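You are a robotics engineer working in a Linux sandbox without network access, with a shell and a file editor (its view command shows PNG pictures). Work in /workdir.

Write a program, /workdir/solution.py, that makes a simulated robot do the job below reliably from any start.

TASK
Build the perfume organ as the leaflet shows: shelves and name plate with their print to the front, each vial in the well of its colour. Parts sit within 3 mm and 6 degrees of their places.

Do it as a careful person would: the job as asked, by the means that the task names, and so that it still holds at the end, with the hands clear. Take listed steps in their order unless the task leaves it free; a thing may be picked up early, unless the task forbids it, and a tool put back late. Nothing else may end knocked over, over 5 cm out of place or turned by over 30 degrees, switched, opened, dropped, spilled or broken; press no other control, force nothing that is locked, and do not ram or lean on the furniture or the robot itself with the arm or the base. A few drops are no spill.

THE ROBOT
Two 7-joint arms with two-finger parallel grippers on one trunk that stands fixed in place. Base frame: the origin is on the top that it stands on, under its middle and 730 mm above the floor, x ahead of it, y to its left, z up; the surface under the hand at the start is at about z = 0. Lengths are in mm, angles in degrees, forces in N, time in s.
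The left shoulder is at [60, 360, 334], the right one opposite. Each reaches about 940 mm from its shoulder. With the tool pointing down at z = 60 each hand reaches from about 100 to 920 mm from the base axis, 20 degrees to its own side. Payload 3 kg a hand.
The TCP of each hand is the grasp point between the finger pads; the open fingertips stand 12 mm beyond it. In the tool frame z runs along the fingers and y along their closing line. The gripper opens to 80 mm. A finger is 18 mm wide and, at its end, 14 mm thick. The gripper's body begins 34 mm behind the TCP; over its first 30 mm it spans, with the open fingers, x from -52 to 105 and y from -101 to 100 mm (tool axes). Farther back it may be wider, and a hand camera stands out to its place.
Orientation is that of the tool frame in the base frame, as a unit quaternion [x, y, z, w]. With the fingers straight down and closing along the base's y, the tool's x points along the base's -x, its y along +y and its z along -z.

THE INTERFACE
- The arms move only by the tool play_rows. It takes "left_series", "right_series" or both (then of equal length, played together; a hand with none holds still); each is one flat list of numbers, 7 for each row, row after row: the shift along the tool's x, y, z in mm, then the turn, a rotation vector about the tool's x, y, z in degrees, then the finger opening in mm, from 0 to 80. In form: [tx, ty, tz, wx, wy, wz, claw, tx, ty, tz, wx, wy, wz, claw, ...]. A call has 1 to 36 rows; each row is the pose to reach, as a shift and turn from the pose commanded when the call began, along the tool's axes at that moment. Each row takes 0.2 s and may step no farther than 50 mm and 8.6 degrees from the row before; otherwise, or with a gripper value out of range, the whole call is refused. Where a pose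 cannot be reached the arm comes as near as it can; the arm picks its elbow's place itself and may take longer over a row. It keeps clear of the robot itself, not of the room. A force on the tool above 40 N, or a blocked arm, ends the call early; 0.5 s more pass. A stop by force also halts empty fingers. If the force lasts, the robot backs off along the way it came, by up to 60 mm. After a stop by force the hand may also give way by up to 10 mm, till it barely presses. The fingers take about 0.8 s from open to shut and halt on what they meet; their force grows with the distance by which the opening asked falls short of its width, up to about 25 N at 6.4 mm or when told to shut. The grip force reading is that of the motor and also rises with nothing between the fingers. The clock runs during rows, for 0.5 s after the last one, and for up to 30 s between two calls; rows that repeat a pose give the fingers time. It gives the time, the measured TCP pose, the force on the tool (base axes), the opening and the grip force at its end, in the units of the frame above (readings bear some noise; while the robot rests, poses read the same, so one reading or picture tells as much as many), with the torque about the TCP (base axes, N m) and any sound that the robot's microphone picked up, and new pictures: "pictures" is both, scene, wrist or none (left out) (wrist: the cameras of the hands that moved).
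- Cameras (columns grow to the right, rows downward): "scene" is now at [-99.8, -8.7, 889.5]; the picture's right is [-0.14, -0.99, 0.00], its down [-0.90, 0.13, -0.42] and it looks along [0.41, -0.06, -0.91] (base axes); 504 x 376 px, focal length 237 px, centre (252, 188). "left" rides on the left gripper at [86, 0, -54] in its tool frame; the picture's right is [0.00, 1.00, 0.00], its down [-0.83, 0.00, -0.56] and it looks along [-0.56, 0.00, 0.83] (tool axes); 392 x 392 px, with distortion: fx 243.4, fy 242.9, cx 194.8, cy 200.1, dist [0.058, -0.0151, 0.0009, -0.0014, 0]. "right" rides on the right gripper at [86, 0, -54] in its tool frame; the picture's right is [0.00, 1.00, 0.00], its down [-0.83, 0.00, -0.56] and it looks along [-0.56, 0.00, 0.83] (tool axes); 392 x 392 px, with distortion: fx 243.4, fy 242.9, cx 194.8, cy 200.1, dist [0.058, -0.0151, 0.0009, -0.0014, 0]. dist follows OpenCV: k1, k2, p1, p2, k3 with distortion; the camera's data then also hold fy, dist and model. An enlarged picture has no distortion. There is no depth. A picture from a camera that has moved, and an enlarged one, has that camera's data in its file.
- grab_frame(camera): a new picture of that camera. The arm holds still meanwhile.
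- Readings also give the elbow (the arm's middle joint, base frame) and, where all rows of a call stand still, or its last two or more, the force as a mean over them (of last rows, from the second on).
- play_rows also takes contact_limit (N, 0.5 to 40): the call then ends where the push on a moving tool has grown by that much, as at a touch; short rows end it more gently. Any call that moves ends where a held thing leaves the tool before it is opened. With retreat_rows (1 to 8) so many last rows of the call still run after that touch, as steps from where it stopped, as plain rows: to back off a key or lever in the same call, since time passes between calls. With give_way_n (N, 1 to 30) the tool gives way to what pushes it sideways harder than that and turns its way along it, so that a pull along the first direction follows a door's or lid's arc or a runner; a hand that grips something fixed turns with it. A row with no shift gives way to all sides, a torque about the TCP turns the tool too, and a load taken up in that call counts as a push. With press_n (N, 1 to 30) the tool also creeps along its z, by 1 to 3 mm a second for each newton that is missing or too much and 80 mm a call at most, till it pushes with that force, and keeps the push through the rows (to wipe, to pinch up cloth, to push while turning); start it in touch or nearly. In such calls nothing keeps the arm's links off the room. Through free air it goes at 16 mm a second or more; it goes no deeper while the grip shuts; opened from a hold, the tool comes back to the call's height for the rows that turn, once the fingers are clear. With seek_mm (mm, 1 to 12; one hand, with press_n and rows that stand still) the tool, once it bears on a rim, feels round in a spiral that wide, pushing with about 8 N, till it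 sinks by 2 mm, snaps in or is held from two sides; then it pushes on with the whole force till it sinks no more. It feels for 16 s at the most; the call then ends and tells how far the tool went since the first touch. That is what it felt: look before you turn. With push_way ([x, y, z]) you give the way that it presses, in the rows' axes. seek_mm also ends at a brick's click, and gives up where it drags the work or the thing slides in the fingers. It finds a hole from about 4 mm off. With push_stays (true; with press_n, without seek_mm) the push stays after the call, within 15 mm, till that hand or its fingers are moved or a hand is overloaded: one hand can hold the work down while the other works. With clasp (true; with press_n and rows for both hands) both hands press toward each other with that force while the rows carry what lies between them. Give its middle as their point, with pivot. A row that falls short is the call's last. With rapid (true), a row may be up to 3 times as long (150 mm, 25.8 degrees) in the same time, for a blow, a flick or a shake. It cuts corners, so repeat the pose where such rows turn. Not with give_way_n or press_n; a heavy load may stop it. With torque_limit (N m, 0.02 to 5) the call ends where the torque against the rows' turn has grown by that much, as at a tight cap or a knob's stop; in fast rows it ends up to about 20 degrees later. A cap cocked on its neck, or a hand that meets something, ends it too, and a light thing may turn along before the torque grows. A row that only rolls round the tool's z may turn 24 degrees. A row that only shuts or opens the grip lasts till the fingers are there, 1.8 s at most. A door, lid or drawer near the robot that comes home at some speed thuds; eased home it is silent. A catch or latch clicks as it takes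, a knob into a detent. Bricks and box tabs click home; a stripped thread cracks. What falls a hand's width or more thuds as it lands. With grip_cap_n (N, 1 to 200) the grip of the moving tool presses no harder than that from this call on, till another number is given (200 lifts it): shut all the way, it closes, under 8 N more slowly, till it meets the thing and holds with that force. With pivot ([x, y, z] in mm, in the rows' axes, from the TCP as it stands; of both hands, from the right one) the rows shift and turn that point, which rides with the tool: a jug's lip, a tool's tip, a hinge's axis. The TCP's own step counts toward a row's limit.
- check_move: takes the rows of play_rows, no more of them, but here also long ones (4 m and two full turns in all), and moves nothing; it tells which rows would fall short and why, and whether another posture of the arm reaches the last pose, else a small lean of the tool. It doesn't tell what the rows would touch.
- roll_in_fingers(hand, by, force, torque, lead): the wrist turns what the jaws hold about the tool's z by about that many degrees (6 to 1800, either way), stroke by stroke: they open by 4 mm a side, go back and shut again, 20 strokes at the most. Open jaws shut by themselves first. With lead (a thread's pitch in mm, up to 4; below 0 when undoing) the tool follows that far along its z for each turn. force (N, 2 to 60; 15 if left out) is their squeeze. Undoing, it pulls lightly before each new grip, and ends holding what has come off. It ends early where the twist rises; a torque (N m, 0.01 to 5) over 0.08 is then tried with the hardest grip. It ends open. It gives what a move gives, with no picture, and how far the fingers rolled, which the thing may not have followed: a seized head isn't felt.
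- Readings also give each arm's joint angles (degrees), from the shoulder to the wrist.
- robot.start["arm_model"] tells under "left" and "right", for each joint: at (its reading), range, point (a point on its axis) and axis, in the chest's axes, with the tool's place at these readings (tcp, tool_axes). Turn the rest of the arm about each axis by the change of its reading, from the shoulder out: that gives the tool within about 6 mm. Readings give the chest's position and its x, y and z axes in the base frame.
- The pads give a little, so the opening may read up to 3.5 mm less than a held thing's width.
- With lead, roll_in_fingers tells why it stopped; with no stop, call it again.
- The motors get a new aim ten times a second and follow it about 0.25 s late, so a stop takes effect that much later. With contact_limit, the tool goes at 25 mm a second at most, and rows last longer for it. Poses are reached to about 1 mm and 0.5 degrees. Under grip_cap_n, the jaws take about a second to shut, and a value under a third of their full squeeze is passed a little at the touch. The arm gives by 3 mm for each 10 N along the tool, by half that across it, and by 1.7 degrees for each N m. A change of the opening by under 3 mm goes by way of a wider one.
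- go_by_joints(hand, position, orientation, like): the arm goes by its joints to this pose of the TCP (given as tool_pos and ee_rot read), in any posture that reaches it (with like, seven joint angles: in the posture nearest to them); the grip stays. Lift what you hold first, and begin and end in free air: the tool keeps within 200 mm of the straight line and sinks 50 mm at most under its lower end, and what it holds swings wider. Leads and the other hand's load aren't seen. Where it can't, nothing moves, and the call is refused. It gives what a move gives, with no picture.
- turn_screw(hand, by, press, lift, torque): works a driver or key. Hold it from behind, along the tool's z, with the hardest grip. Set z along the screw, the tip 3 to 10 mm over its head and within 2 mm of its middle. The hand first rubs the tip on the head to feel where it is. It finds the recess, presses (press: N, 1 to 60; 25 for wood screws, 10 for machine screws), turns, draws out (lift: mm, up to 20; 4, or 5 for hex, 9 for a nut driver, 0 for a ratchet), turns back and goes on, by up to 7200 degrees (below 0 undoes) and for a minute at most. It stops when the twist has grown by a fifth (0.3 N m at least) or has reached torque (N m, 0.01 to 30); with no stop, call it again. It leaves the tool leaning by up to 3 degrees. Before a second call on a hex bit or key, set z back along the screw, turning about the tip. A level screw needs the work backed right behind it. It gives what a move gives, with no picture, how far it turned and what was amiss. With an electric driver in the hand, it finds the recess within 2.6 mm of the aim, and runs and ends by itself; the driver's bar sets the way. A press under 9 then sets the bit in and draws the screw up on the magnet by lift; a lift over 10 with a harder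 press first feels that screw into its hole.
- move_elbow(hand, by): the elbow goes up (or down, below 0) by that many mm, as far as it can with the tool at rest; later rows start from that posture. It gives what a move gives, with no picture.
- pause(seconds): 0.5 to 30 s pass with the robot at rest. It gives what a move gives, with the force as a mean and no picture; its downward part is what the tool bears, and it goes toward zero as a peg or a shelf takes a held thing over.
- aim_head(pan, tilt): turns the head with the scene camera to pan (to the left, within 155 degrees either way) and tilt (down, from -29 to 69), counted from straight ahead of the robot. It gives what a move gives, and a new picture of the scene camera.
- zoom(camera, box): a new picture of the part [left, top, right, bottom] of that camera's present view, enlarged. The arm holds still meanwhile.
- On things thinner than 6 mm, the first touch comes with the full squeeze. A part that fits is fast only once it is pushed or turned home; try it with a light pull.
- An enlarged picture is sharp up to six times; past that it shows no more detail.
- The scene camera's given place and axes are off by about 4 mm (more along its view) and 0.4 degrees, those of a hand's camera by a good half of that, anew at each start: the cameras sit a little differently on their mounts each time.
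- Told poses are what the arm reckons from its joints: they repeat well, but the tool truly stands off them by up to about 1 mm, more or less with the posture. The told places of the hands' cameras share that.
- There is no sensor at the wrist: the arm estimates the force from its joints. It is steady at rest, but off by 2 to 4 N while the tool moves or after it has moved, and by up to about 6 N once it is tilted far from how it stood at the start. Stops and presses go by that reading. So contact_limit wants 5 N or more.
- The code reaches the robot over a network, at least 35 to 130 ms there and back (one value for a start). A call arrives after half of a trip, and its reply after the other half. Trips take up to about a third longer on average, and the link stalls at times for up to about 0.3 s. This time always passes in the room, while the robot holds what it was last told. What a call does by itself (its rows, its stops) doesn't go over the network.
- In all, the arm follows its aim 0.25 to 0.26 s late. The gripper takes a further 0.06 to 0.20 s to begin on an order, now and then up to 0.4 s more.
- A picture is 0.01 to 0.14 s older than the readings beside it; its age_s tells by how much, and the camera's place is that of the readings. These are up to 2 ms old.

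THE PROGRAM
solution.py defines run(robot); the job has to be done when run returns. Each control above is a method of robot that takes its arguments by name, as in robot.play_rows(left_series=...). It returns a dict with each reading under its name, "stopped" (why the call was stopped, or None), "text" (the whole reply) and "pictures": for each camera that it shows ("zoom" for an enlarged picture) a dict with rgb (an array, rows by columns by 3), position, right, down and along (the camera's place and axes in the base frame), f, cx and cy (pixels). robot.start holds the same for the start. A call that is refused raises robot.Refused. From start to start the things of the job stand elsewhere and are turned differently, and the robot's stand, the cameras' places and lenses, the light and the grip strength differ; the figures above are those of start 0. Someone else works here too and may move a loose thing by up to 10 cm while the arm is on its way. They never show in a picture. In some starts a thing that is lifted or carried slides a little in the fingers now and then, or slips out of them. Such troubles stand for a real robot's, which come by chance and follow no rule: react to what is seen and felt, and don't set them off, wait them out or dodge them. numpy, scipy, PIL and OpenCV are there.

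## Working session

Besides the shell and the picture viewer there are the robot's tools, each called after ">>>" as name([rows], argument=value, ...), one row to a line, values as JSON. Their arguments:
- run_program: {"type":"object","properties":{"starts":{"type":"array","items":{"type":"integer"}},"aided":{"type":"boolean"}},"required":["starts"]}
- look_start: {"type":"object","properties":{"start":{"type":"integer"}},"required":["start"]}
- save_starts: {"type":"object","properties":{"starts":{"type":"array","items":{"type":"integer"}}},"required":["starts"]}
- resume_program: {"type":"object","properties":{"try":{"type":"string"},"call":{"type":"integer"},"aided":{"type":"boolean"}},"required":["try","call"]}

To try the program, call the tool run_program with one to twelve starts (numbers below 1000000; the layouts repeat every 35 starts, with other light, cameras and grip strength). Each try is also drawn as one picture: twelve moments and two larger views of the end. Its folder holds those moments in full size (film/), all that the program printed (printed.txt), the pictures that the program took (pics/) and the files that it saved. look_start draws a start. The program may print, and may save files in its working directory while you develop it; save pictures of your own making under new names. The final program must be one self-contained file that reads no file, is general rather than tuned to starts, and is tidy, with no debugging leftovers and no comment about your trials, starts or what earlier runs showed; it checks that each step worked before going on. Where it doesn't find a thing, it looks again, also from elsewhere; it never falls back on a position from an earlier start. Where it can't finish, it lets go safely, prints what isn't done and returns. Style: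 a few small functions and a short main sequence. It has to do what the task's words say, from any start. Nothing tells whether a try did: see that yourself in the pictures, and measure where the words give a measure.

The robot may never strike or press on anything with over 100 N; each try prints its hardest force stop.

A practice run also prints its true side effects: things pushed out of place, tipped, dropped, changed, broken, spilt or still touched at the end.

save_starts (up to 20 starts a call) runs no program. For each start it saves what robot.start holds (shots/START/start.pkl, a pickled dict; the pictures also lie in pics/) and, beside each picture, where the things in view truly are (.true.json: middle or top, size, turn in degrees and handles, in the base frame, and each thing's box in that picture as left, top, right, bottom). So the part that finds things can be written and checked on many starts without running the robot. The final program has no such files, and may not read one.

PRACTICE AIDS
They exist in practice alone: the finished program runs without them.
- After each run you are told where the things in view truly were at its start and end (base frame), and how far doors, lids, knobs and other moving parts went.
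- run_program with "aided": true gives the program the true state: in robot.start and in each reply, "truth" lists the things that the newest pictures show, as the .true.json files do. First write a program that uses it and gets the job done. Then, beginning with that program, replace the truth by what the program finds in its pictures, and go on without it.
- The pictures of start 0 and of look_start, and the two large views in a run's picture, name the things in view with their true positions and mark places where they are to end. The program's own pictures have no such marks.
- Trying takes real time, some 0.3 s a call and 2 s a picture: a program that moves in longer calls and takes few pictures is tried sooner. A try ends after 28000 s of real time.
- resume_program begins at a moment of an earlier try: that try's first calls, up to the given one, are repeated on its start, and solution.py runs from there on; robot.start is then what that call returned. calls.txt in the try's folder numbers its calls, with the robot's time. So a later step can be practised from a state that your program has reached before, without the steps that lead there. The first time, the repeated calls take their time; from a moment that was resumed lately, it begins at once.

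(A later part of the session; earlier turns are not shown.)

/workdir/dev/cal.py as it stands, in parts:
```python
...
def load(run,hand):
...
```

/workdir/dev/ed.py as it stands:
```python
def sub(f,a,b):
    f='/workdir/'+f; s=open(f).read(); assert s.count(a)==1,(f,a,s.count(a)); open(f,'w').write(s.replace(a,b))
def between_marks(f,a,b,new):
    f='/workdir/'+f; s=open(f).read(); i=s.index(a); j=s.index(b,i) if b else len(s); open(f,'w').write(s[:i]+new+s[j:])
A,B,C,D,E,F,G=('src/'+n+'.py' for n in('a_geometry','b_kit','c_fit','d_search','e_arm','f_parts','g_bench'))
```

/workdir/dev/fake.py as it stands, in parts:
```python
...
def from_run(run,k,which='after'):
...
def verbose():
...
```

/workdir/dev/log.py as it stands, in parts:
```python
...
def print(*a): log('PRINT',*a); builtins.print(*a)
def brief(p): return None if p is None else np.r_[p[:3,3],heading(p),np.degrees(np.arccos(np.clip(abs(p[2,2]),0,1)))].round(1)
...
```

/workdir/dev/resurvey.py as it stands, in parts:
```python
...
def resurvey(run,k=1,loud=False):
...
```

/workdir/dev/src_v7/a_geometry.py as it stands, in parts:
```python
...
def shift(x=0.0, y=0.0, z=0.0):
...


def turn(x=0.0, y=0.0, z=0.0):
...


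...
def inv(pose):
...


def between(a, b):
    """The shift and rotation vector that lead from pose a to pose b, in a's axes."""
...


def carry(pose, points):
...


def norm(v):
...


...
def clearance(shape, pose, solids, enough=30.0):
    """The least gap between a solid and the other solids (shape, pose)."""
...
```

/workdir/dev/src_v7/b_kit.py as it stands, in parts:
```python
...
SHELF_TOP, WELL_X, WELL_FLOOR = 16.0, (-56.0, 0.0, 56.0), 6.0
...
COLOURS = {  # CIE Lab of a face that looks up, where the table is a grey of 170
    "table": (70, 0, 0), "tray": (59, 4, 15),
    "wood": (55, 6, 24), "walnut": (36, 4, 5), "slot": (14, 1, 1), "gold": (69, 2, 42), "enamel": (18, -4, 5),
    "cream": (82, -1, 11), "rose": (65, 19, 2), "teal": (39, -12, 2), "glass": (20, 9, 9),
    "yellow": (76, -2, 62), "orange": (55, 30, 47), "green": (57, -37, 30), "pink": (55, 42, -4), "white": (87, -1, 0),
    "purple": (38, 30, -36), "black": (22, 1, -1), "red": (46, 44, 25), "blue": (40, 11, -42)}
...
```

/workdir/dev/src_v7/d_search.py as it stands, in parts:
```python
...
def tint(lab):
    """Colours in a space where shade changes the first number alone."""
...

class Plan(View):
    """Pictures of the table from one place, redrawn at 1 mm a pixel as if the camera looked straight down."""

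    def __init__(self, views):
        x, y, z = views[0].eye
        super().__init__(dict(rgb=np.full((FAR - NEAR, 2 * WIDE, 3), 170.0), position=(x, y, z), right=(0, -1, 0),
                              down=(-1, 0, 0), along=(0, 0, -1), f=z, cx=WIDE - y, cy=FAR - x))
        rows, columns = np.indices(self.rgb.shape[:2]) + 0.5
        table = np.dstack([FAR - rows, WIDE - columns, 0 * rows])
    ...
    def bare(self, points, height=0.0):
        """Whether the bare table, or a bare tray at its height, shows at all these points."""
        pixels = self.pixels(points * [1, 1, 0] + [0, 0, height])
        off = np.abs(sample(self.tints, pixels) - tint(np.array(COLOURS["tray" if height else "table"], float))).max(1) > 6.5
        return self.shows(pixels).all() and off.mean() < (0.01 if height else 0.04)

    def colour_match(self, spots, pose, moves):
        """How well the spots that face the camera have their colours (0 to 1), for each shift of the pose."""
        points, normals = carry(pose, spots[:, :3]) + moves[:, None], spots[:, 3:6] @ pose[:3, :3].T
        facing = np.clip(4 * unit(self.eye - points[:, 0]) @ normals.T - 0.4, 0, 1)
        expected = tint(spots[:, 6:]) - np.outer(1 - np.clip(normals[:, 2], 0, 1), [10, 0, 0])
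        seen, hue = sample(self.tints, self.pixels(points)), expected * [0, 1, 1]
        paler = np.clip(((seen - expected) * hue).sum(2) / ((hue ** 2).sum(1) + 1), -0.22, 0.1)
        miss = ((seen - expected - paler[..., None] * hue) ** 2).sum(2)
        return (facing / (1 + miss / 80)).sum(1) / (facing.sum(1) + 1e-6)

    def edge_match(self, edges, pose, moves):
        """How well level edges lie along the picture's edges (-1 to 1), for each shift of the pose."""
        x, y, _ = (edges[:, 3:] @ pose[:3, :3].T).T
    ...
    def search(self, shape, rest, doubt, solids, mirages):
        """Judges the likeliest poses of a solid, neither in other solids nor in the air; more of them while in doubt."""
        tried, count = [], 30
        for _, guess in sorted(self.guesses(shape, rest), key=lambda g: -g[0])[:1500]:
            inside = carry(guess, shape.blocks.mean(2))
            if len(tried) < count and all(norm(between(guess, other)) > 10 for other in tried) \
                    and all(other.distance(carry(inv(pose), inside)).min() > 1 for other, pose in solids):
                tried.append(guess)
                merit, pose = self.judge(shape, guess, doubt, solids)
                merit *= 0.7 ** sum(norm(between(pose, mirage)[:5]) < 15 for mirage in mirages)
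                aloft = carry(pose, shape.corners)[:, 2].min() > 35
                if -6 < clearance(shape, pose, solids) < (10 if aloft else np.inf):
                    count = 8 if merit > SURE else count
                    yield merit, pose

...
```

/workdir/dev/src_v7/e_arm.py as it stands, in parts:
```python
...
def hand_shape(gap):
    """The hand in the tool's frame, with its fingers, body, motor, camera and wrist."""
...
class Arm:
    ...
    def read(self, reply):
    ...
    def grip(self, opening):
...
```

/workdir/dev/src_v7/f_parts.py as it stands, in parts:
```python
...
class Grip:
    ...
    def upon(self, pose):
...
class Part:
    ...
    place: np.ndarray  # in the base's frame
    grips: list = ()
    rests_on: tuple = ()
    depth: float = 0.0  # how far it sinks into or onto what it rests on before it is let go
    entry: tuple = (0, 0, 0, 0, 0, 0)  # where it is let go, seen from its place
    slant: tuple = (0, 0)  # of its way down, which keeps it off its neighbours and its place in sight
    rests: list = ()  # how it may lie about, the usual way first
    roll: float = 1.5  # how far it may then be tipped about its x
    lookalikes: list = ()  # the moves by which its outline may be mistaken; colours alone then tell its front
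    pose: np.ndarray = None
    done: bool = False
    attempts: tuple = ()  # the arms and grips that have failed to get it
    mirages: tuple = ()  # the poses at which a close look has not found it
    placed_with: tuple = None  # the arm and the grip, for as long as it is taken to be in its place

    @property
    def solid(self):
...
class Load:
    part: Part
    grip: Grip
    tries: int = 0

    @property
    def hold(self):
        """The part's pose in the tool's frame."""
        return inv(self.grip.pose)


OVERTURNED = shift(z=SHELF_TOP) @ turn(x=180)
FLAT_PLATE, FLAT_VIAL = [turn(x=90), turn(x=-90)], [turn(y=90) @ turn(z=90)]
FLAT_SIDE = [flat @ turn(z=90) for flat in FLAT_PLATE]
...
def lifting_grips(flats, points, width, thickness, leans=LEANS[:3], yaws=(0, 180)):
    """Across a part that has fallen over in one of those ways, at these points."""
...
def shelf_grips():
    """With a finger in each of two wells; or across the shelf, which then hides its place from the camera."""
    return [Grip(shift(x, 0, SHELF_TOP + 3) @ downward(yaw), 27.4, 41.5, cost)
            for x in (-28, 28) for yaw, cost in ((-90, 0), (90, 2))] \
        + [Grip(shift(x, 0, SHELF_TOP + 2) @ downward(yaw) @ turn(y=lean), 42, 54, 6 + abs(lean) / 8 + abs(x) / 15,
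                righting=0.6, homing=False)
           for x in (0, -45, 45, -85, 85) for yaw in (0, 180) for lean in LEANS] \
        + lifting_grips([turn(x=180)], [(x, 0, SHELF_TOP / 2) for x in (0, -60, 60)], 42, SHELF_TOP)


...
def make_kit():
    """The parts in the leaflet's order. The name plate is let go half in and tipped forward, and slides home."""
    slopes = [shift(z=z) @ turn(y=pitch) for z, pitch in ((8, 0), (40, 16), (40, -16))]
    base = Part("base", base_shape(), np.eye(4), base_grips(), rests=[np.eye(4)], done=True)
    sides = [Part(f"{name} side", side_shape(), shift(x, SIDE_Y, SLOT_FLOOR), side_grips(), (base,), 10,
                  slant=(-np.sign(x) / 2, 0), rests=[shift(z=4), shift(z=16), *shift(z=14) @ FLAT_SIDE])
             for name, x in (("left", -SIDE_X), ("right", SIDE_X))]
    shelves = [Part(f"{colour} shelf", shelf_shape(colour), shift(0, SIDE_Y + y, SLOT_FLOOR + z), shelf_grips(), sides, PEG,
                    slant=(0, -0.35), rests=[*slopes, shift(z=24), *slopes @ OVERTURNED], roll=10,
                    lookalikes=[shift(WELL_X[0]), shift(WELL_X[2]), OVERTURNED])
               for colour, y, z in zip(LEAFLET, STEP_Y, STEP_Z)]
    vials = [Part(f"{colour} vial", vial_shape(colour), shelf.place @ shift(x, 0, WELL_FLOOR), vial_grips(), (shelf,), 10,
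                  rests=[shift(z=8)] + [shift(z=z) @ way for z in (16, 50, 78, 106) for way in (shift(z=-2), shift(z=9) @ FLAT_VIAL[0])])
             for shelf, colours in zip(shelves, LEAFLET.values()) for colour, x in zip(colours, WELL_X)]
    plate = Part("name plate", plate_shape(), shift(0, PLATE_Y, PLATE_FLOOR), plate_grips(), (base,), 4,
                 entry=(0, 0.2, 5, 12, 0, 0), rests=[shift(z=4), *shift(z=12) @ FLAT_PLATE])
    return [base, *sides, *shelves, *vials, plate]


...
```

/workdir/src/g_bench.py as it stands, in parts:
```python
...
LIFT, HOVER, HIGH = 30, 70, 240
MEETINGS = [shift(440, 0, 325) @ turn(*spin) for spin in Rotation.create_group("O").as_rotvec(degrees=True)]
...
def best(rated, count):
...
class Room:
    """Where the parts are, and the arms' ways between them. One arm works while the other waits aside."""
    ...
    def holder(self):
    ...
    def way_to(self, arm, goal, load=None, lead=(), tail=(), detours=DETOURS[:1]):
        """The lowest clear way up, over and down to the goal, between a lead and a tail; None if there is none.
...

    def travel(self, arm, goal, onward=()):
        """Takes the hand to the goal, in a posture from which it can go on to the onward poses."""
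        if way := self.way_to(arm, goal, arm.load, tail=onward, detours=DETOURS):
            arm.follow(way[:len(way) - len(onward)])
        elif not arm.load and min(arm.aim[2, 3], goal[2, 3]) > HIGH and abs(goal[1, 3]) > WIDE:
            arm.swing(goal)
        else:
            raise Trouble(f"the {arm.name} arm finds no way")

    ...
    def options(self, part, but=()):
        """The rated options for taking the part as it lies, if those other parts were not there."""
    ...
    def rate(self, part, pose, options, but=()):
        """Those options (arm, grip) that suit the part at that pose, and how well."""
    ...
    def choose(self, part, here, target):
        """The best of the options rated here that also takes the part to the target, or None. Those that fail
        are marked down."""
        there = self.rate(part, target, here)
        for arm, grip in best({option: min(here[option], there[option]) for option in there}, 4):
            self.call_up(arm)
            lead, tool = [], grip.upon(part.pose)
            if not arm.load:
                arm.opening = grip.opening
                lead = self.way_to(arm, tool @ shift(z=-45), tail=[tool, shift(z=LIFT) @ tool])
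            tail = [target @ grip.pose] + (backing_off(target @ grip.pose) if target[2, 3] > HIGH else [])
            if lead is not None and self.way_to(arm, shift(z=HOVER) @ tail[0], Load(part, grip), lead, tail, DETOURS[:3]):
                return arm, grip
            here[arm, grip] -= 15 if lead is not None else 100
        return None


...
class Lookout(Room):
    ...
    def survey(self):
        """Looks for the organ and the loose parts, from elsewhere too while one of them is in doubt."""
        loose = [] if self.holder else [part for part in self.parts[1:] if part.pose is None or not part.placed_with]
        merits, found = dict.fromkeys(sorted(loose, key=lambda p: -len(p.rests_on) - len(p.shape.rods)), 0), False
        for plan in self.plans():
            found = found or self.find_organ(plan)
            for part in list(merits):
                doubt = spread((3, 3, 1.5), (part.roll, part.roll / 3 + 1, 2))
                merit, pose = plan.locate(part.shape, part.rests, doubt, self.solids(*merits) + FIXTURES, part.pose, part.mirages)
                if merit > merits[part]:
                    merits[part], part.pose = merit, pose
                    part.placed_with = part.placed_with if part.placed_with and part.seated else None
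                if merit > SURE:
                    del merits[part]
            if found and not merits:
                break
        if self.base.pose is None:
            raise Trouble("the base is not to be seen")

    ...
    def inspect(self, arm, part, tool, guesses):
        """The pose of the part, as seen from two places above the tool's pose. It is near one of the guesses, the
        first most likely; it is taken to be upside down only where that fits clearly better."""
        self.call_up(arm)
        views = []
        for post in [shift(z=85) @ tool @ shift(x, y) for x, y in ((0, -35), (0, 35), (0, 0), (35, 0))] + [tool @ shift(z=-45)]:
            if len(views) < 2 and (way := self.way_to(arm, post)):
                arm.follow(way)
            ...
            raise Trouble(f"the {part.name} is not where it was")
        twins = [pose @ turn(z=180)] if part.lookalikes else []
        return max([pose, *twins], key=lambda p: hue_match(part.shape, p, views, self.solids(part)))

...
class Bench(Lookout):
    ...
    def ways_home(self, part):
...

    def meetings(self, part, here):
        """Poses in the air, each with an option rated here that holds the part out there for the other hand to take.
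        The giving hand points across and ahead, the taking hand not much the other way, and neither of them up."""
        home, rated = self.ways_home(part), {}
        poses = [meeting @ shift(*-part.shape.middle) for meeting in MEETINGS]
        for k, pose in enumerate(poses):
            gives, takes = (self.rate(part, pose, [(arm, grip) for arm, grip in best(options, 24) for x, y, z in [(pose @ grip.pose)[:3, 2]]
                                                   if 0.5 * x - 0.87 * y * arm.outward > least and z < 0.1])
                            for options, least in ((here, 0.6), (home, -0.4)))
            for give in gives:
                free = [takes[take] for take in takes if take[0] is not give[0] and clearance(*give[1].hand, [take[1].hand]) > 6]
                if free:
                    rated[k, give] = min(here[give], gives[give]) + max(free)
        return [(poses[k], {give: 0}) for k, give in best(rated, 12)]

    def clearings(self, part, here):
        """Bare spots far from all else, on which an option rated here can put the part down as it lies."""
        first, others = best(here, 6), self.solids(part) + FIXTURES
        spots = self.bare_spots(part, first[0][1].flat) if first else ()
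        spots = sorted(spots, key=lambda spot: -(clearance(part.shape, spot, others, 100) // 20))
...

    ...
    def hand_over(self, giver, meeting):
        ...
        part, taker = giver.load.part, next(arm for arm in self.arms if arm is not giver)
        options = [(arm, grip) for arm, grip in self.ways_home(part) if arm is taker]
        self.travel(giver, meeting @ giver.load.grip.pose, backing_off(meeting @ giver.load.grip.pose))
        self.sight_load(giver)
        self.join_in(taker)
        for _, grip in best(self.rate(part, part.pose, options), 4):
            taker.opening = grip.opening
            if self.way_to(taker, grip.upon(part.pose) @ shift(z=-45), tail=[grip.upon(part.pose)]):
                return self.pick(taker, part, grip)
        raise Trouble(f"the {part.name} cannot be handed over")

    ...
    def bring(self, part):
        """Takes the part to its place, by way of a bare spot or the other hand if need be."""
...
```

```bash
cd /workdir/dev; cat > e58.py <<'E'
from ed import *
sub(D,'''        miss = ((seen - expected - paler[..., None] * hue) ** 2).sum(2)
        return (facing / (1 + miss / 80)).sum(1) / (facing.sum(1) + 1e-6)
''','''        miss = ((seen - expected - paler[..., None] * hue) ** 2).sum(2)
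        off_tray, off_own = (norm((seen - colour)[..., 1:]) for colour in (tint_of("tray"), expected))
        match = np.where(off_tray < np.minimum(off_own, 4.5), 0.3, 1) / (1 + miss / 80)
        return (facing * match).sum(1) / (facing.sum(1) + 1e-6)
''')
sub(D,'''        """How well the spots that face the camera have their colours (0 to 1), for each shift of the pose."""''','''        """How well the spots that face the camera have their colours and not a tray's (0 to 1), for each shift of the pose."""''')
sub(D,'''class Plan(View):''','''def tint_of(colour):
    return tint(np.array(COLOURS[colour], float))


class Plan(View):''')
sub(D,'''tint(np.array(COLOURS["tray" if height else "table"], float))''','''tint_of("tray" if height else "table")''')
sub(D,'''norm(between(pose, mirage)[:5]) < 15''','''norm(between(pose, mirage)[:6 if len(shape.boxes) else 5]) < 15''')
sub(F,'''rests=[shift(z=4), shift(z=16), *shift(z=14) @ FLAT_SIDE])''','''rests=[shift(z=4), shift(z=16), *shift(z=14) @ FLAT_SIDE],
                  lookalikes=[turn(z=180)])''')
sub(F,'''  # the moves by which its outline may be mistaken; colours alone then tell its front''','''  # the moves by which its outline may be mistaken''')
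sub(G,'''        twins = [pose @ turn(z=180)] if part.lookalikes else []''','''        twins = [pose @ turn(z=180)] if "shelf" in part.name else []  # only the colours tell a shelf's front''')
E
python3 e58.py; cat resurvey.py; time python3 t74.py 046_start0:2:right_side 046_start0:3:right_side 046_start0:9:right_side 046_start1:3:right_side 046_start1:4:right_side 046_start17:2:right_side 046_start17:2:right_side:r  046_start17:4:right_side:l
```

```text
from syn import *
def resurvey(run,k=1,loud=False):
    b=Bench(Fake(start)); d=pickle.load(open(f'/workdir/runs/{run}/plan{k}.pkl','rb'))
    for p in b.parts: p.pose,p.done,pw=d['before'][p.name]; p.placed_with=pw
    plan=Plan([asview(v) for v in d['views']]); n=[0]
    def plans():
        yield plan
        n[0]=1
    b.plans=plans
    M={}
    _l=plan.locate
    def loc(shape,*a):
        r=_l(shape,*a); M[next((p.name for p in b.parts if p.shape is shape),'base')]=r[0]; return r
    plan.locate=loc
    t=time.time(); b.survey()
    print(run,k,'%.0fs'%(time.time()-t),'needs hands' if n[0] else '',{a:round(v,2) for a,v in M.items() if v<1.75})
    for p in b.parts:
        o=d['after'][p.name][0]
        if loud or (o is None)!=(p.pose is None) or o is not None and norm(between(o,p.pose)[:3])>2: print('   ',p.name,None if p.pose is None else brief(p.pose),'was',None if o is None else brief(o))
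    return b
if __name__=='__main__':
    for a in sys.argv[1:]: resurvey(*(a.split(':')[0],int((a+':1').split(':')[1])))
046_start0 2  [([381.0, -330.0, 61.0], -96.0, 14)]
  rest 0 1.18 share 0.51 col 0.67 hue 0.00 [ 420. -337.   50.] [-0.03  0.01  1.  ]
  rest 0 1.16 share 0.54 col 0.61 hue 0.00 [ 331. -349.   51.] [0.05 0.01 1.  ]
  rest 1 1.14 share 0.55 col 0.59 hue 0.00 [ 377. -345.   64.] [-0.01  0.01  1.  ]
  rest 1 1.07 share 0.57 col 0.52 hue 0.00 [ 325. -342.   65.] [-0.03  0.01  1.  ]
  rest 2 1.19 share 0.82 col 0.36 hue 0.00 [ 412. -385.    9.] [1.   0.02 0.03]
  rest 2 1.02 share 0.65 col 0.39 hue 0.00 [ 369. -401.   15.] [ 1.   -0.04 -0.05]
  rest 3 1.06 share 0.42 col 0.46 hue 0.00 [ 414. -423.   13.] [-1.    0.04 -0.05]
  rest 3 0.88 share 0.48 col 0.38 hue 0.00 [ 459. -361.   15.] [-1.   -0.05 -0.05]
046_start0 3  [([381.0, -330.0, 61.0], -96.0, 14)]
  rest 0 1.15 share 0.49 col 0.65 hue 0.00 [ 340. -326.   51.] [-0.06  0.01  1.  ]
  rest 1 1.30 share 0.57 col 0.70 hue 0.00 [369.  74.  65.] [ 0.05 -0.02  1.  ]
  rest 1 1.27 share 0.73 col 0.55 hue 0.00 [420.  73.  69.] [0.05 0.02 1.  ]
  rest 3 0.96 share 0.54 col 0.39 hue 0.00 [ 442. -383.    9.] [-1.   -0.03 -0.04]
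046_start0 9  [([372.0, -400.0, 18.0], -78.0, 90)]
  rest 1 1.29 share 0.56 col 0.69 hue 0.00 [369.  74.  65.] [ 0.06 -0.02  1.  ]
  rest 2 1.39 share 0.63 col 0.75 hue 0.00 [ 377. -403.   11.] [ 1.   -0.   -0.06]
  rest 2 1.35 share 0.63 col 0.74 hue 0.00 [ 378. -403.   11.] [ 1.   -0.01 -0.02]
  rest 3 1.82 share 0.99 col 0.85 hue 0.00 [ 380. -405.    7.] [-1.    0.02  0.01]
  rest 3 1.82 share 0.99 col 0.84 hue 0.00 [ 379. -404.    9.] [-1.    0.01  0.01]
046_start1 3  [([417.0, -42.0, 64.0], -91.0, 0)]
  rest 1 1.65 share 0.81 col 0.84 hue 0.00 [416. -41.  63.] [-0.02  0.    1.  ]
  rest 1 1.64 share 0.86 col 0.76 hue 0.00 [416. -41.  62.] [ 0.01 -0.    1.  ]
  rest 2 0.97 share 0.62 col 0.36 hue 0.00 [ 326. -223.   11.] [ 1.   -0.01 -0.  ]
046_start1 4  [([417.0, -42.0, 64.0], -91.0, 0)]
  rest 1 1.66 share 0.85 col 0.76 hue 0.00 [416. -41.  62.] [ 0.01 -0.    1.  ]
  rest 1 1.62 share 0.78 col 0.85 hue 0.00 [416. -41.  63.] [-0.02  0.    1.  ]
  rest 2 1.01 share 0.61 col 0.39 hue 0.00 [ 327. -223.   11.] [ 1.  0. -0.]
046_start17 2  [([379.0, -411.0, 52.0], -85.0, 0)]
  rest 0 1.32 share 0.52 col 0.79 hue 0.00 [ 364. -216.   51.] [0.02 0.   1.  ]
  rest 0 1.30 share 0.55 col 0.75 hue 0.00 [ 397. -405.   51.] [-0.02  0.    1.  ]
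  rest 1 1.20 share 0.53 col 0.68 hue 0.00 [ 347. -401.   68.] [0.01 0.01 1.  ]
  rest 1 1.06 share 0.56 col 0.53 hue 0.00 [ 389. -406.   67.] [-0.04  0.02  1.  ]
  rest 2 1.14 share 0.52 col 0.62 hue 0.00 [ 348. -237.   13.] [ 1.   -0.04  0.03]
  rest 2 1.09 share 0.52 col 0.58 hue 0.00 [ 366. -231.   11.] [ 1.   -0.01  0.  ]
  rest 3 1.30 share 0.60 col 0.74 hue 0.00 [ 403. -218.   16.] [-1.    0.03 -0.04]
  rest 3 1.27 share 0.76 col 0.48 hue 0.00 [ 294. -236.   12.] [-0.99  0.01 -0.11]
046_start17 2 r [([379.0, -411.0, 52.0], -85.0, 0)]
  rest 0 1.69 share 0.79 col 0.90 hue 0.00 [489. 245.  51.] [-0.04  0.01  1.  ]
  rest 0 1.34 share 0.56 col 0.75 hue 0.00 [484. 205.  51.] [-0. -0.  1.]
  rest 1 1.56 share 0.56 col 0.91 hue 0.00 [484. 220.  62.] [-0.01  0.    1.  ]
  rest 1 1.31 share 0.54 col 0.76 hue 0.00 [480. 179.  64.] [0.02 0.   1.  ]
  rest 3 1.05 share 0.52 col 0.51 hue 0.00 [468. 189.   7.] [-1.    0.01 -0.01]
  rest 3 0.99 share 0.55 col 0.42 hue 0.00 [463. 180.  12.] [-1.    0.02 -0.01]
046_start17 4 l [([269.0, -118.0, 54.0], 80.0, 0)]
  rest 0 1.43 share 0.53 col 0.92 hue 0.00 [ 336. -329.   50.] [ 0.03 -0.    1.  ]
  rest 0 1.25 share 0.56 col 0.69 hue 0.00 [ 339. -238.   50.] [ 0.03 -0.01  1.  ]
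  rest 1 1.40 share 0.55 col 0.75 hue 0.00 [ 339. -374.   64.] [ 0.04 -0.01  1.  ]
  rest 1 1.32 share 0.54 col 0.80 hue 0.00 [ 336. -277.   62.] [-0.05  0.    1.  ]
  rest 2 1.19 share 0.62 col 0.58 hue 0.00 [ 361. -382.   14.] [ 0.99  0.09 -0.06]
  rest 2 1.15 share 0.59 col 0.58 hue 0.00 [ 362. -365.   14.] [ 1.   -0.08 -0.  ]
  rest 3 1.17 share 0.59 col 0.59 hue 0.00 [ 363. -349.   12.] [-1.   -0.05 -0.04]
  rest 3 1.16 share 0.57 col 0.59 hue 0.00 [ 293. -376.   14.] [-1.   -0.02  0.06]
real	1m42.871s
user	2m58.305s
sys	0m0.603s
```

```bash
cd /workdir/dev; cat > e59.py <<'E'
from ed import *
sub(G,'''        merits, found = dict.fromkeys(sorted(loose, key=lambda p: -len(p.rests_on) - len(p.shape.rods)), 0), False
''','''        loose.sort(key=lambda part: (part.pose is None, -len(part.rests_on) - len(part.shape.rods)))
        merits, found = dict.fromkeys(loose, 0), False
''')
E
python3 e59.py; grep -h "side" ../runs/046_start17/printed.txt | head; python3 - <<'E'
import pickle,glob
for f in sorted(glob.glob('/workdir/runs/046_start17/plan*.pkl'))[:8]:
    d=pickle.load(open(f,'rb')); print(f[-12:],[(n,t['centre'],t['yaw'],t['tilt']) for n,t in d['truth'].items() if 'side' in n])
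E
python3 - <<'E'
import cv2
im=cv2.imread('/workdir/runs/046_start17/plan2.jpg'); cv2.imwrite('/workdir/dev/m.png',cv2.resize(im[130:480,560:1000],None,fx=2.2,fy=2.2,interpolation=cv2.INTER_CUBIC))
E
```

```text
dropped left side
the right side is not where it was
the right side is not where it was
the right side is not where it was
the right side is not where it was
the fingers missed the right side
no hand can move the right side as things stand
not done: ['right side', 'cream shelf', 'rose shelf', 'teal shelf', 'yellow vial', 'orange vial', 'green vial', 'pink vial', 'purple vial', 'white vial', 'black vial', 'red vial', 'blue vial', 'name plate']
17/plan1.pkl [('stepped side', [379.0, -411.0, 52.0], -85.0, 0)]
17/plan2.pkl [('stepped side', [379.0, -411.0, 52.0], -85.0, 0)]
7/plan2l.pkl [('stepped side', [379.0, -411.0, 52.0], -85.0, 0)]
7/plan2r.pkl [('stepped side', [379.0, -411.0, 52.0], -85.0, 0)]
17/plan3.pkl [('stepped side', [269.0, -118.0, 54.0], 80.0, 0)]
7/plan3l.pkl [('stepped side', [269.0, -118.0, 54.0], 80.0, 0)]
17/plan4.pkl [('stepped side', [269.0, -118.0, 54.0], 80.0, 0)]
7/plan4l.pkl [('stepped side', [269.0, -118.0, 54.0], 80.0, 0)]
```

View /workdir/dev/m.png

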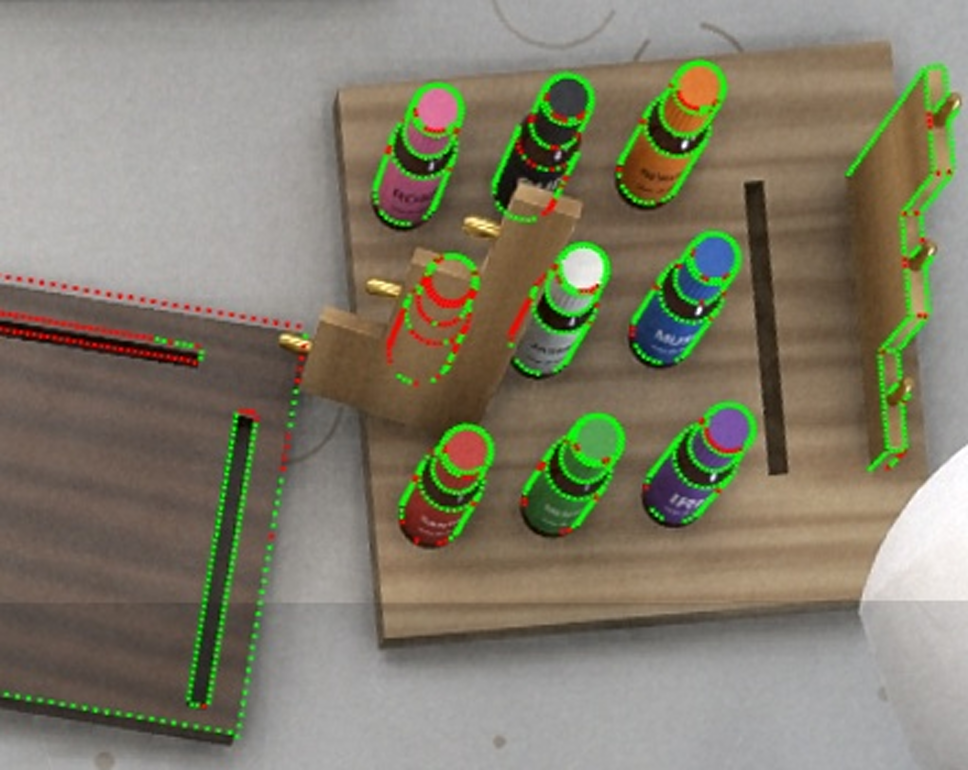

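```bash
cd /workdir/dev; cat > e60.py <<'E'
from ed import *
sub(F,'''    base = Part("base"''','''    leaning, on_edge = ([shift(z=z) @ turn(*spin) for spin in (spin, np.negative(spin))] for z, spin in ((14, (0, 15)), (27, (90, 0))))
    base = Part("base"''')
sub(F,'''rests=[shift(z=4), shift(z=16), *shift(z=14) @ FLAT_SIDE],''','''rests=[shift(z=4), shift(z=16), *leaning, *shift(z=14) @ FLAT_SIDE],''')
sub(F,'''*slopes @ OVERTURNED], roll=10''','''*slopes @ OVERTURNED, *on_edge], roll=10''')
E
python3 e60.py; grep -E "NOTE|PRINT" ../runs/046_start13/log.txt | grep -v spot | cut -c1-140 | head -30; python3 - <<'E'
import pickle,glob
for f in sorted(glob.glob('/workdir/runs/046_start13/plan*.pkl'))[:8]:
    d=pickle.load(open(f,'rb')); print(f[-12:],[(n,t['centre'],t['yaw'],t['tilt']) for n,t in d['truth'].items() if 'shelf' in n and t['tilt']>5])
E
time python3 resurvey.py 046_start0:2 046_start1:2 046_start1:3 046_start17:2
```

```text
 573  256 #193 PRINT the rose shelf is not where it was
 646  268 #201   NOTE rose shelf [452.8 248.2   9.7  86.2   1.4] False
 715  317 #224 NOTE DROP rose shelf [451.2 245.2 116.9  85.    0.6]
 718  320 #226 PRINT dropped rose shelf
 769  329 #235   NOTE rose shelf [451.3 242.8   7.9  92.1   2.1] False
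 948  444 #306 NOTE DROP teal shelf [365.5  34.7  95.  -93.6   0.5]
 952  447 #308 PRINT dropped teal shelf
1009  455 #316   NOTE teal shelf [282.5  13.5  28.5 -98.4  21.8] False
1127  527 #348 PRINT no hand can move the teal shelf as things stand
1193  527 #352   NOTE teal shelf [281.4  13.7  29.4 -98.7  21.7] False
1398  640 #399 PRINT no hand can move the teal shelf as things stand
1459  640 #403   NOTE teal shelf [290.5  22.8   8.6 -98.8  17.8] False
1579  722 #433 PRINT no hand can move the teal shelf as things stand
1649  722 #437   NOTE teal shelf [277.   11.5  40.6 -90.9  29.5] False
1802  833 #475 PRINT the teal shelf cannot be got into a good grip
1871  849 #482   NOTE teal shelf [285.2  11.9  18.3 -99.5  21.9] False
1950  904 #506 PRINT the teal shelf is not where it was
2023  920 #514   NOTE teal shelf [ 277.8   17.2   43.4 -104.8   26.6] False
2139  997 #545 PRINT the teal shelf cannot be got into a good grip
2214 1017 #553   NOTE teal shelf [ 276.9   28.2   45.9 -103.4   25.1] False
2336 1100 #582 PRINT no hand can move the teal shelf as things stand
2336 1100 #582 PRINT not done: ['teal shelf', 'yellow vial', 'orange vial', 'green vial', 'pink vial', 'purple vial', 'white vial', 'black v
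13/plan1.pkl []
3/plan10.pkl [('green organ shelf', [278.0, 16.0, 21.0], -99.0, 90)]
13/plan2.pkl []
13/plan3.pkl []
13/plan4.pkl [('green organ shelf', [278.0, 16.0, 21.0], -99.0, 90)]
13/plan5.pkl [('green organ shelf', [278.0, 16.0, 21.0], -99.0, 90)]
13/plan6.pkl [('green organ shelf', [278.0, 16.0, 21.0], -99.0, 90)]
13/plan7.pkl [('green organ shelf', [278.0, 16.0, 21.0], -99.0, 90)]
046_start0 2 51s  {'left side': np.float64(1.64)}
    left side [ 384.04 -343.03   11.32  -95.75   -0.24  -13.46] was [ 354.87 -359.47    3.57  -94.93   -0.29   -0.41]
    right side [ 354.84 -359.43    3.51  -94.88   -0.36   -0.16] was [ 234.02 -326.22   21.6    11.75  120.91  -19.62]
046_start1 2 50s  {'left side': np.float64(1.7)}
    left side [413.76 -41.17  14.96 -89.55  -0.19  -0.06] was [ 364.19 -360.52    4.19  -87.68   -0.51   -0.28]
    right side [ 364.32 -360.52    4.2   -87.64   -0.32   -0.25] was [413.76 -41.17  14.96 -89.55  -0.19  -0.06]
046_start1 3 42s  {'right side': np.float64(1.65)}
046_start17 2 62s needs hands {'yellow vial': np.float64(0.0), 'left side': np.float64(1.32)}
    left side [ 363.93 -214.78    4.14   60.01    0.12   -1.2 ] was [ 376.65 -408.46    3.06  -85.6    -0.71   -0.51]
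    right side [ 376.77 -408.58    2.92  -85.71   -0.74   -0.59] was [499.56 124.03   3.94 173.9   -0.05   1.72]
real	3m27.048s
user	5m50.432s
sys	0m0.641s
```

```bash
cd /workdir/dev; cat > e61.py <<'E'
from ed import *
sub(F,'''        + lifting_grips([turn(x=180)], [(x, 0, SHELF_TOP / 2) for x in (0, -60, 60)], 42, SHELF_TOP)
''','''        + lifting_grips([turn(x=180)], [(x, 0, SHELF_TOP / 2) for x in (0, -60, 60)], 42, SHELF_TOP) \\
        + lifting_grips(TOPPLED, [(x, 0, SHELF_TOP / 2) for x in (-28, 28, -82, 82)], 15.5, SHELF_TOP)
''')
s=open('/workdir/'+F).read().replace('FLAT_PLATE','TOPPLED'); open('/workdir/'+F,'w').write(s)
sub(F,'''    leaning, on_edge = ([shift(z=z) @ turn(*spin) for spin in (spin, np.negative(spin))] for z, spin in ((14, (0, 15)), (27, (90, 0))))
''','''    leaning = [shift(z=14) @ turn(y=lean) for lean in (-15, 15)]
''')
sub(F,'*on_edge','*shift(z=27) @ TOPPLED')
E
python3 e61.py; cat t69.py; cat > t76.py <<'E'
from resurvey import *
from fake import *
b0=resurvey('046_start13',4)
pickle.dump({p.name:p.pose for p in b0.parts},open('/tmp/p13.pkl','wb'))
E
time python3 t76.py
```

```text
from syn import *
import fake
Lookout.look_down=lambda b:b.call_up(None)
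src=open('t49.py').read(); exec(src[src.index('def pick'):src.index('for seed in')])
def pick(self,arm,part,grip,_p=Bench.pick):
    print('   pick',part.name,arm.name,part.grips.index(grip)); _p(self,arm,part,grip)
Bench.pick=pick
def set_down(self,arm,spot):
    self.travel(arm,shift(z=HOVER)@spot@arm.load.grip.pose); follow(arm,[spot@arm.load.grip.pose@shift(z=-30)]); arm.load.part.pose=spot; arm.load=None; print('   set down',brief(spot))
Bench.set_down=set_down
if __name__=='__main__':
  for a in sys.argv[1:]:
    if a=='v': verbose(); continue
    run,k,c=a.split(':'); b=from_run(run,int(k)); p=b.by[c if c in b.by else c+' vial' if c+' vial' in b.by else c.replace('_',' ')]
    for q in b.parts: q.placed_with=q.done and q is not b.base or None
    t=time.time(); print(a,brief(p.pose),[(x.name[0],p.grips.index(g),round(v)) for (x,g),v in b.options(p).items()])
    for k in range(3):
        try: b.bring(p); break
        except Trouble as e: print('   FAIL' if k==2 else '   again',e)
    print('   %.0fs'%(time.time()-t),flush=True)
046_start13 4 56s  {}
    teal shelf [268.36  15.25  25.55 -98.86 -93.08  -0.31] was [282.45  13.52  28.55 -98.37  21.76   0.89]
real	0m56.852s
user	1m33.819s
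sys	0m0.361s
```

```bash
cd /workdir/dev; cat > t77.py <<'E'
from t69 import *
b=from_run('046_start13',4); P=pickle.load(open('/tmp/p13.pkl','rb')); p=b.by['teal shelf']; p.pose=P['teal shelf']
for q in b.parts: q.placed_with=q.done and q is not b.base or None
print(brief(b.base.pose),carry(inv(b.base.pose)@p.pose,p.shape.middle))
print([(x.name[0],p.grips.index(g),round(v)) for (x,g),v in b.options(p).items()])
t=time.time()
for k in range(3):
    try: b.bring(p); break
    except Trouble as e: print('   FAIL' if k==2 else '   again',e)
print(time.time()-t)
E
python3 t77.py
```

```text
[406.6   -0.07   0.3  -94.09   0.     0.  ] [  -4.72 -130.78   24.81]
[('l', 98, 12), ('l', 99, 16), ('l', 100, 12), ('l', 101, 13), ('l', 103, 2), ('l', 104, 12), ('l', 105, 15), ('l', 106, 12), ('l', 107, 12), ('l', 110, 1), ('l', 111, 4), ('l', 112, 1), ('l', 113, 7), ('l', 116, 10), ('l', 117, 13), ('l', 118, 10), ('l', 119, 10), ('r', 96, 16), ('r', 97, 13), ('r', 98, 14), ('r', 99, 13), ('r', 100, 14), ('r', 101, 13), ('r', 102, 15), ('r', 103, 12), ('r', 104, 12), ('r', 106, 11), ('r', 107, 12), ('r', 108, 10), ('r', 109, 7), ('r', 110, 8), ('r', 111, 10), ('r', 112, 8), ('r', 113, 7), ('r', 114, 4), ('r', 116, 10), ('r', 118, 6), ('r', 119, 5)]
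   pick teal shelf right 102
   set down [206.25  50.    21.    90.   -90.     0.  ]
   pick teal shelf left 110
   again the teal shelf cannot be handed over
   again the teal shelf cannot be handed over
   FAIL the teal shelf cannot be handed over
26.66129446029663
```

```bash
cd /workdir/dev; cat fake.py | head -70; sed -n '/def pick/,/for seed in/p' t49.py
```

```text
from lib import *
class Fake:
    def __init__(s,start): s.start=start
    def check_move(s,**k): return dict(text='every row is in reach')
    def aim_head(s,**k): return s.start
start=pickle.load(open('/workdir/shots/0/start.pkl','rb'))
def follow(arm,way,**k):
    for p in way: arm.joints,_=arm.chain.solve(p,arm.joints,6)
    arm.aim=arm.pose=way[-1]
Arm.follow=follow
def play(arm,poses,opening=None,**k):
    if 'contact_limit' in k and k['contact_limit']==25: b.base.pose=shift(*(poses[-1]-arm.aim)[:3,3]*.95)@b.base.pose; out.append(f'push')
    if poses: follow(arm,poses)
Arm.play=play
import os
def bench(s):
    global b
    b=Bench(Fake(start))
    for a in b.arms: b.travel(a,a.rest)
    V=[View(p) for p in pickle.load(open(f'/workdir/runs/010_start{s}/S.pkl','rb'))['survey']]; b.plan=Plan(V)
    for p,q in zip(b.parts,pickle.load(open(f'/workdir/dev/cache_{s}.pkl','rb'))): p.pose=q
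    return b
def from_run(run,k,which='after'):
    global b
    b=Bench(Fake(start))
    for a in b.arms: b.travel(a,a.rest)
    d=pickle.load(open(f'/workdir/runs/{run}/plan{k}.pkl','rb')); b.plan=Plan([asview(v) for v in d['views']])
    for p in b.parts: p.pose,p.done,_=d[which].get(p.name,(None,False,None))
    b.by={p.name:p for p in b.parts}
    return b
def verbose():
    _w=Room.way_to
    def w(self,arm,goal,load=None,lead=(),tail=(),detours=DETOURS[:1]):
        t=time.time(); r=_w(self,arm,goal,load,lead,tail,detours); start=[arm.aim,*lead][-1]
        print(' ok' if r else ' fail',arm.name,load and load.part.grips.index(load.grip),brief(start)[:4],brief(goal)[:4],'%.1fs'%(time.time()-t),r and (len(r),round(arm.chain.ease_along(r,arm.joints))))
        if r is None:
            for h in (0,100,200):
                a,bb=(shift(z=max(0,h+min(start[2,3],goal[2,3])-q[2,3]))@q for q in (start,goal))
                for laps in (0,-1,1):
                    c=arm.chain.arc(a,bb,laps); e=[round(arm.chain.ease_along(x,arm.joints)) for x in ([*lead,*straight(start,a),*c],[*lead,*straight(start,a),*c,*straight(bb,goal),*tail])]
                    if e[0]>0: print('   ',h,laps,e,self.is_clear(arm,[a],load,[]),''.join(str(int(self.is_clear(arm,[q],load,FIXTURES))) for q in c))
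        return r
    Room.way_to=w
def options(b,p):
    here=b.options(p); home=b.ways_home(p)
    print('here',[(a.name[0],p.grips.index(g),round(v)) for (a,g),v in here.items()]); print('home',[(a.name[0],p.grips.index(g),round(v)) for (a,g),v in home.items()])
Arm.raise_elbow=lambda s:None
def swing(arm,goal):
    print('   SWING',arm.name,np.degrees(arm.joints).round()); arm.joints,_=arm.chain.solve(goal,np.r_[np.radians([-80,-17,10,123,4,73,-13])],30); arm.aim=arm.pose=goal
Arm.swing=swing
def pick(self,arm,part,grip):
    self.travel(arm,grip.upon(part.pose)@shift(z=-45)); follow(arm,[grip.upon(part.pose)]); arm.gap=grip.width
    giver=self.holder; arm.load=Load(part,grip)
    if giver:
        print('   meet',part.pose[:3,:3].round().astype(int).tolist(),'giver z',giver.aim[:3,2].round(1),'x',giver.aim[:3,0].round(1),'taker',part.grips.index(grip),arm.aim[:3,2].round(1),arm.aim[:3,0].round(1))
        self.join_in(giver); giver.load=None; follow(giver,straight(giver.aim,giver.aim@shift(z=-90)))
        try: self.call_up(arm)
        except Trouble:
            print("joints",np.degrees(giver.joints).round()); w=Room.way_to; verbose(); self.way_to(giver,giver.rest); Room.way_to=w; raise
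    follow(arm,[shift(z=30)@arm.aim]); part.pose=arm.aim@arm.load.hold
Bench.pick=pick
def sight_load(self,arm): arm.load.part.pose=arm.aim@arm.load.hold; return True
Bench.sight_load=sight_load
Bench.inspect=lambda s,arm,part,tool,g:part.pose
def put(self,arm): self.travel(arm,arm.load.part.above(HOVER)@arm.load.grip.pose); print('   put',arm.name)
Bench.put=put
def set_down(self,arm,spot): self.travel(arm,shift(z=HOVER)@spot@arm.load.grip.pose); arm.load.part.pose=spot; arm.load=None; print('   set down',brief(spot))
Bench.set_down=set_down
for seed in range(int(sys.argv[1]),int(sys.argv[2])):
```

```bash
cd /workdir/dev; cat > t78.py <<'E'
from t69 import *
b=from_run('046_start13',4); P=pickle.load(open('/tmp/p13.pkl','rb')); p=b.by['teal shelf']; p.pose=P['teal shelf']
for q in b.parts: q.placed_with=q.done and q is not b.base or None
_m=Bench.meetings
def m(self,part,here):
    r=_m(self,part,here); print('meetings',[(pose[:3,:3].round().astype(int).tolist(),[(a.name[0],part.grips.index(g) if g in part.grips else -1) for a,g in o]) for pose,o in r]); return r
Bench.meetings=m
_h=Bench.hand_over
def h(self,giver,meeting):
    W=Room.way_to; verbose(); print('meeting',meeting.round(1)[:3].tolist())
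    try: _h(self,giver,meeting)
    finally: Room.way_to=W
Bench.hand_over=h
try: b.bring(p)
except Trouble as e: print(e)
E
python3 t78.py 2>&1 | cut -c1-600
```

```text
meetings []
   pick teal shelf right 102
   set down [206.25  50.    21.    90.   -90.     0.  ]
meetings [([[0, 0, -1], [0, -1, 0], [-1, 0, 0]], [('l', 110)]), ([[0, 0, -1], [0, -1, 0], [-1, 0, 0]], [('l', 112)]), ([[0, 1, 0], [-1, 0, 0], [0, 0, 1]], [('l', 110)]), ([[0, 1, 0], [-1, 0, 0], [0, 0, 1]], [('l', 112)])]
   pick teal shelf left 110
meeting [[0.0, 0.0, -1.0, 448.2], [-0.0, -1.0, -0.0, 0.0], [-1.0, 0.0, 0.0, 325.0]]
 ok left 110 [198.25 -32.    59.22  90.  ] [440.25   8.22 407.    90.  ] 0.0s (20, 28)
 fail right None [ 220. -800.  420.  120.] [384.25  -0.   297.    90.  ] 2.0s None
    0 1 [22, 22] True 111111111111111111111111111111111111111111111111110001111
    100 1 [24, 23] True 111111111111111111111111111111111111111111111111110000000
    200 1 [28, 24] True 111111111111111111111111111111111111111111111111111111110
the teal shelf cannot be handed over
```

```bash
cd /workdir/dev; cat > e62.py <<'E'
from ed import *
sub(F,'(-28, 28, -82, 82)','(-82, 82, 28)')
sub(G,'''        return [(poses[k], {give: 0}) for k, give in best(rated, 12)]
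''','''        return [(poses[k], {give: 0}) for k, give in best(rated, 12)]
''')
sub(G,'''        for k, pose in enumerate(poses):
            gives''','''        for k, pose in enumerate(poses):
            if self.holder and any(np.allclose(pose, other) for other in self.holder.load.held_out):
                continue
            gives''')
sub(G,'''        options = [(arm, grip) for arm, grip in self.ways_home(part) if arm is taker]
''','''        options = [(arm, grip) for arm, grip in self.ways_home(part) if arm is taker]
        giver.load.held_out += (meeting,)
''')
sub(F,'''    tries: int = 0
''','''    tries: int = 0  # to put it in its place
    held_out: tuple = ()  # the poses at which the other hand has not taken it
''')
E
python3 e62.py; python3 t77.py 2>&1 | cut -c1-200
```

```text
[406.6   -0.07   0.3  -94.09   0.     0.  ] [  -4.72 -130.78   24.81]
[('l', 92, 3), ('l', 93, 6), ('l', 94, 3), ('l', 95, 9), ('l', 98, 12), ('l', 99, 15), ('l', 100, 12), ('l', 101, 12), ('l', 103, 1), ('l', 104, 12), ('l', 105, 14), ('l', 106, 12), ('l', 107, 12), ('
   pick teal shelf right 101
   again the teal shelf cannot be handed over
   set down [189.75  50.    21.   -90.   -90.     0.  ]
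   pick teal shelf right 97
   again the teal shelf cannot be handed over
   set down [189.75  50.    21.   -90.   -90.     0.  ]
   pick teal shelf left 106
   set down [206.25  50.    21.    90.   -90.     0.  ]
   pick teal shelf left 92
   FAIL the teal shelf cannot be handed over
60.130411863327026
```

```bash
cd /workdir/dev; cat > e63.py <<'E'
from ed import *
sub(F,'''    tries: int = 0  # to put it in its place
    held_out: tuple = ()  # the poses at which the other hand has not taken it
''','''    tries: int = 0
''')
between_marks(G,'    def meetings(','    def clearings(','''    def meetings(self, part, here):
        """Poses in the air, each with an option rated here that holds the part out there for the other hand to take.
        The giving hand points across and ahead, the taking hand not much the other way, and neither of them up."""
        home, rated = self.ways_home(part), {}
        poses = [meeting @ shift(*-part.shape.middle) for meeting in MEETINGS]
        for k, pose in enumerate(poses):
            gives, takes = (self.rate(part, pose, [(arm, grip) for arm, grip in best(options, 36) for x, y, z in [(pose @ grip.pose)[:3, 2]]
                                                   if 0.5 * x - 0.87 * y * arm.outward > least and z < 0.1])
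                            for options, least in ((here, 0.6), (home, -0.4)))
            for give, take in itertools.product(gives, best(takes, 12)):
                if take[0] is not give[0] and clearance(*give[1].hand, [take[1].hand]) > 6:
                    rated[k, give, take] = min(here[give], gives[give]) + takes[take]
        for k, (giver, given), (taker, taken) in best(rated, 24):
            self.waiting = [(part.shape, poses[k]), (hand_shape(given.width), poses[k] @ given.pose)]
            way, self.waiting = self.way_in(taker, taken, poses[k]), []
            if way:
                yield poses[k], {(giver, given): 0}

''')
sub(G,'''        giver.load.held_out += (meeting,)
''','')
sub(G,'''        for _, grip in best(self.rate(part, part.pose, options), 4):
            taker.opening = grip.opening
            if self.way_to(taker, grip.upon(part.pose) @ shift(z=-45), tail=[grip.upon(part.pose)]):
''','''        for _, grip in best(self.rate(part, part.pose, options), 12):
            if self.way_in(taker, grip, part.pose):
''')
sub(G,'''            lead, tool = [], grip.upon(part.pose)
            if not arm.load:
                arm.opening = grip.opening
                lead = self.way_to(arm, tool @ shift(z=-45), tail=[tool, shift(z=LIFT) @ tool])
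''','''            lead = [] if arm.load else self.way_in(arm, grip, part.pose)
''')
sub(G,'''    def travel(self''','''    def way_in(self, arm, grip, pose):
        """The way of the opened hand to a part at that pose, and up with it."""
        arm.opening, tool = grip.opening, grip.upon(pose)
        return self.way_to(arm, tool @ shift(z=-45), tail=[tool, shift(z=LIFT) @ tool])

    def travel(self''')
E
python3 e63.py; python3 t77.py 2>&1 | cut -c1-200
```

```text
[406.6   -0.07   0.3  -94.09   0.     0.  ] [  -4.72 -130.78   24.81]
[('l', 92, 3), ('l', 93, 6), ('l', 94, 3), ('l', 95, 9), ('l', 98, 12), ('l', 99, 15), ('l', 100, 12), ('l', 101, 12), ('l', 103, 1), ('l', 104, 12), ('l', 105, 14), ('l', 106, 12), ('l', 107, 12), ('
   pick teal shelf right 102
   set down [206.25  50.    21.    90.   -90.     0.  ]
   pick teal shelf right 105
   set down [206.25  50.    21.    90.   -90.     0.  ]
   pick teal shelf left 90
   set down [206.25  50.    21.    90.   -90.     0.  ]
   pick teal shelf left 91
   set down [206.25  50.    21.    90.   -90.     0.  ]
   again the teal shelf cannot be got into a good grip
   pick teal shelf left 90
   set down [206.25  50.    21.    90.   -90.     0.  ]
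   pick teal shelf left 90
   set down [206.25  50.    21.    90.   -90.     0.  ]
   pick teal shelf left 90
   set down [206.25  50.    21.    90.   -90.     0.  ]
   pick teal shelf left 90
   set down [206.25  50.    21.    90.   -90.     0.  ]
   again the teal shelf cannot be got into a good grip
   pick teal shelf left 90
   set down [206.25  50.    21.    90.   -90.     0.  ]
   pick teal shelf left 90
   set down [206.25  50.    21.    90.   -90.     0.  ]
   pick teal shelf left 90
   set down [206.25  50.    21.    90.   -90.     0.  ]
   pick teal shelf left 90
   set down [206.25  50.    21.    90.   -90.     0.  ]
   FAIL the teal shelf cannot be got into a good grip
361.6117949485779
```

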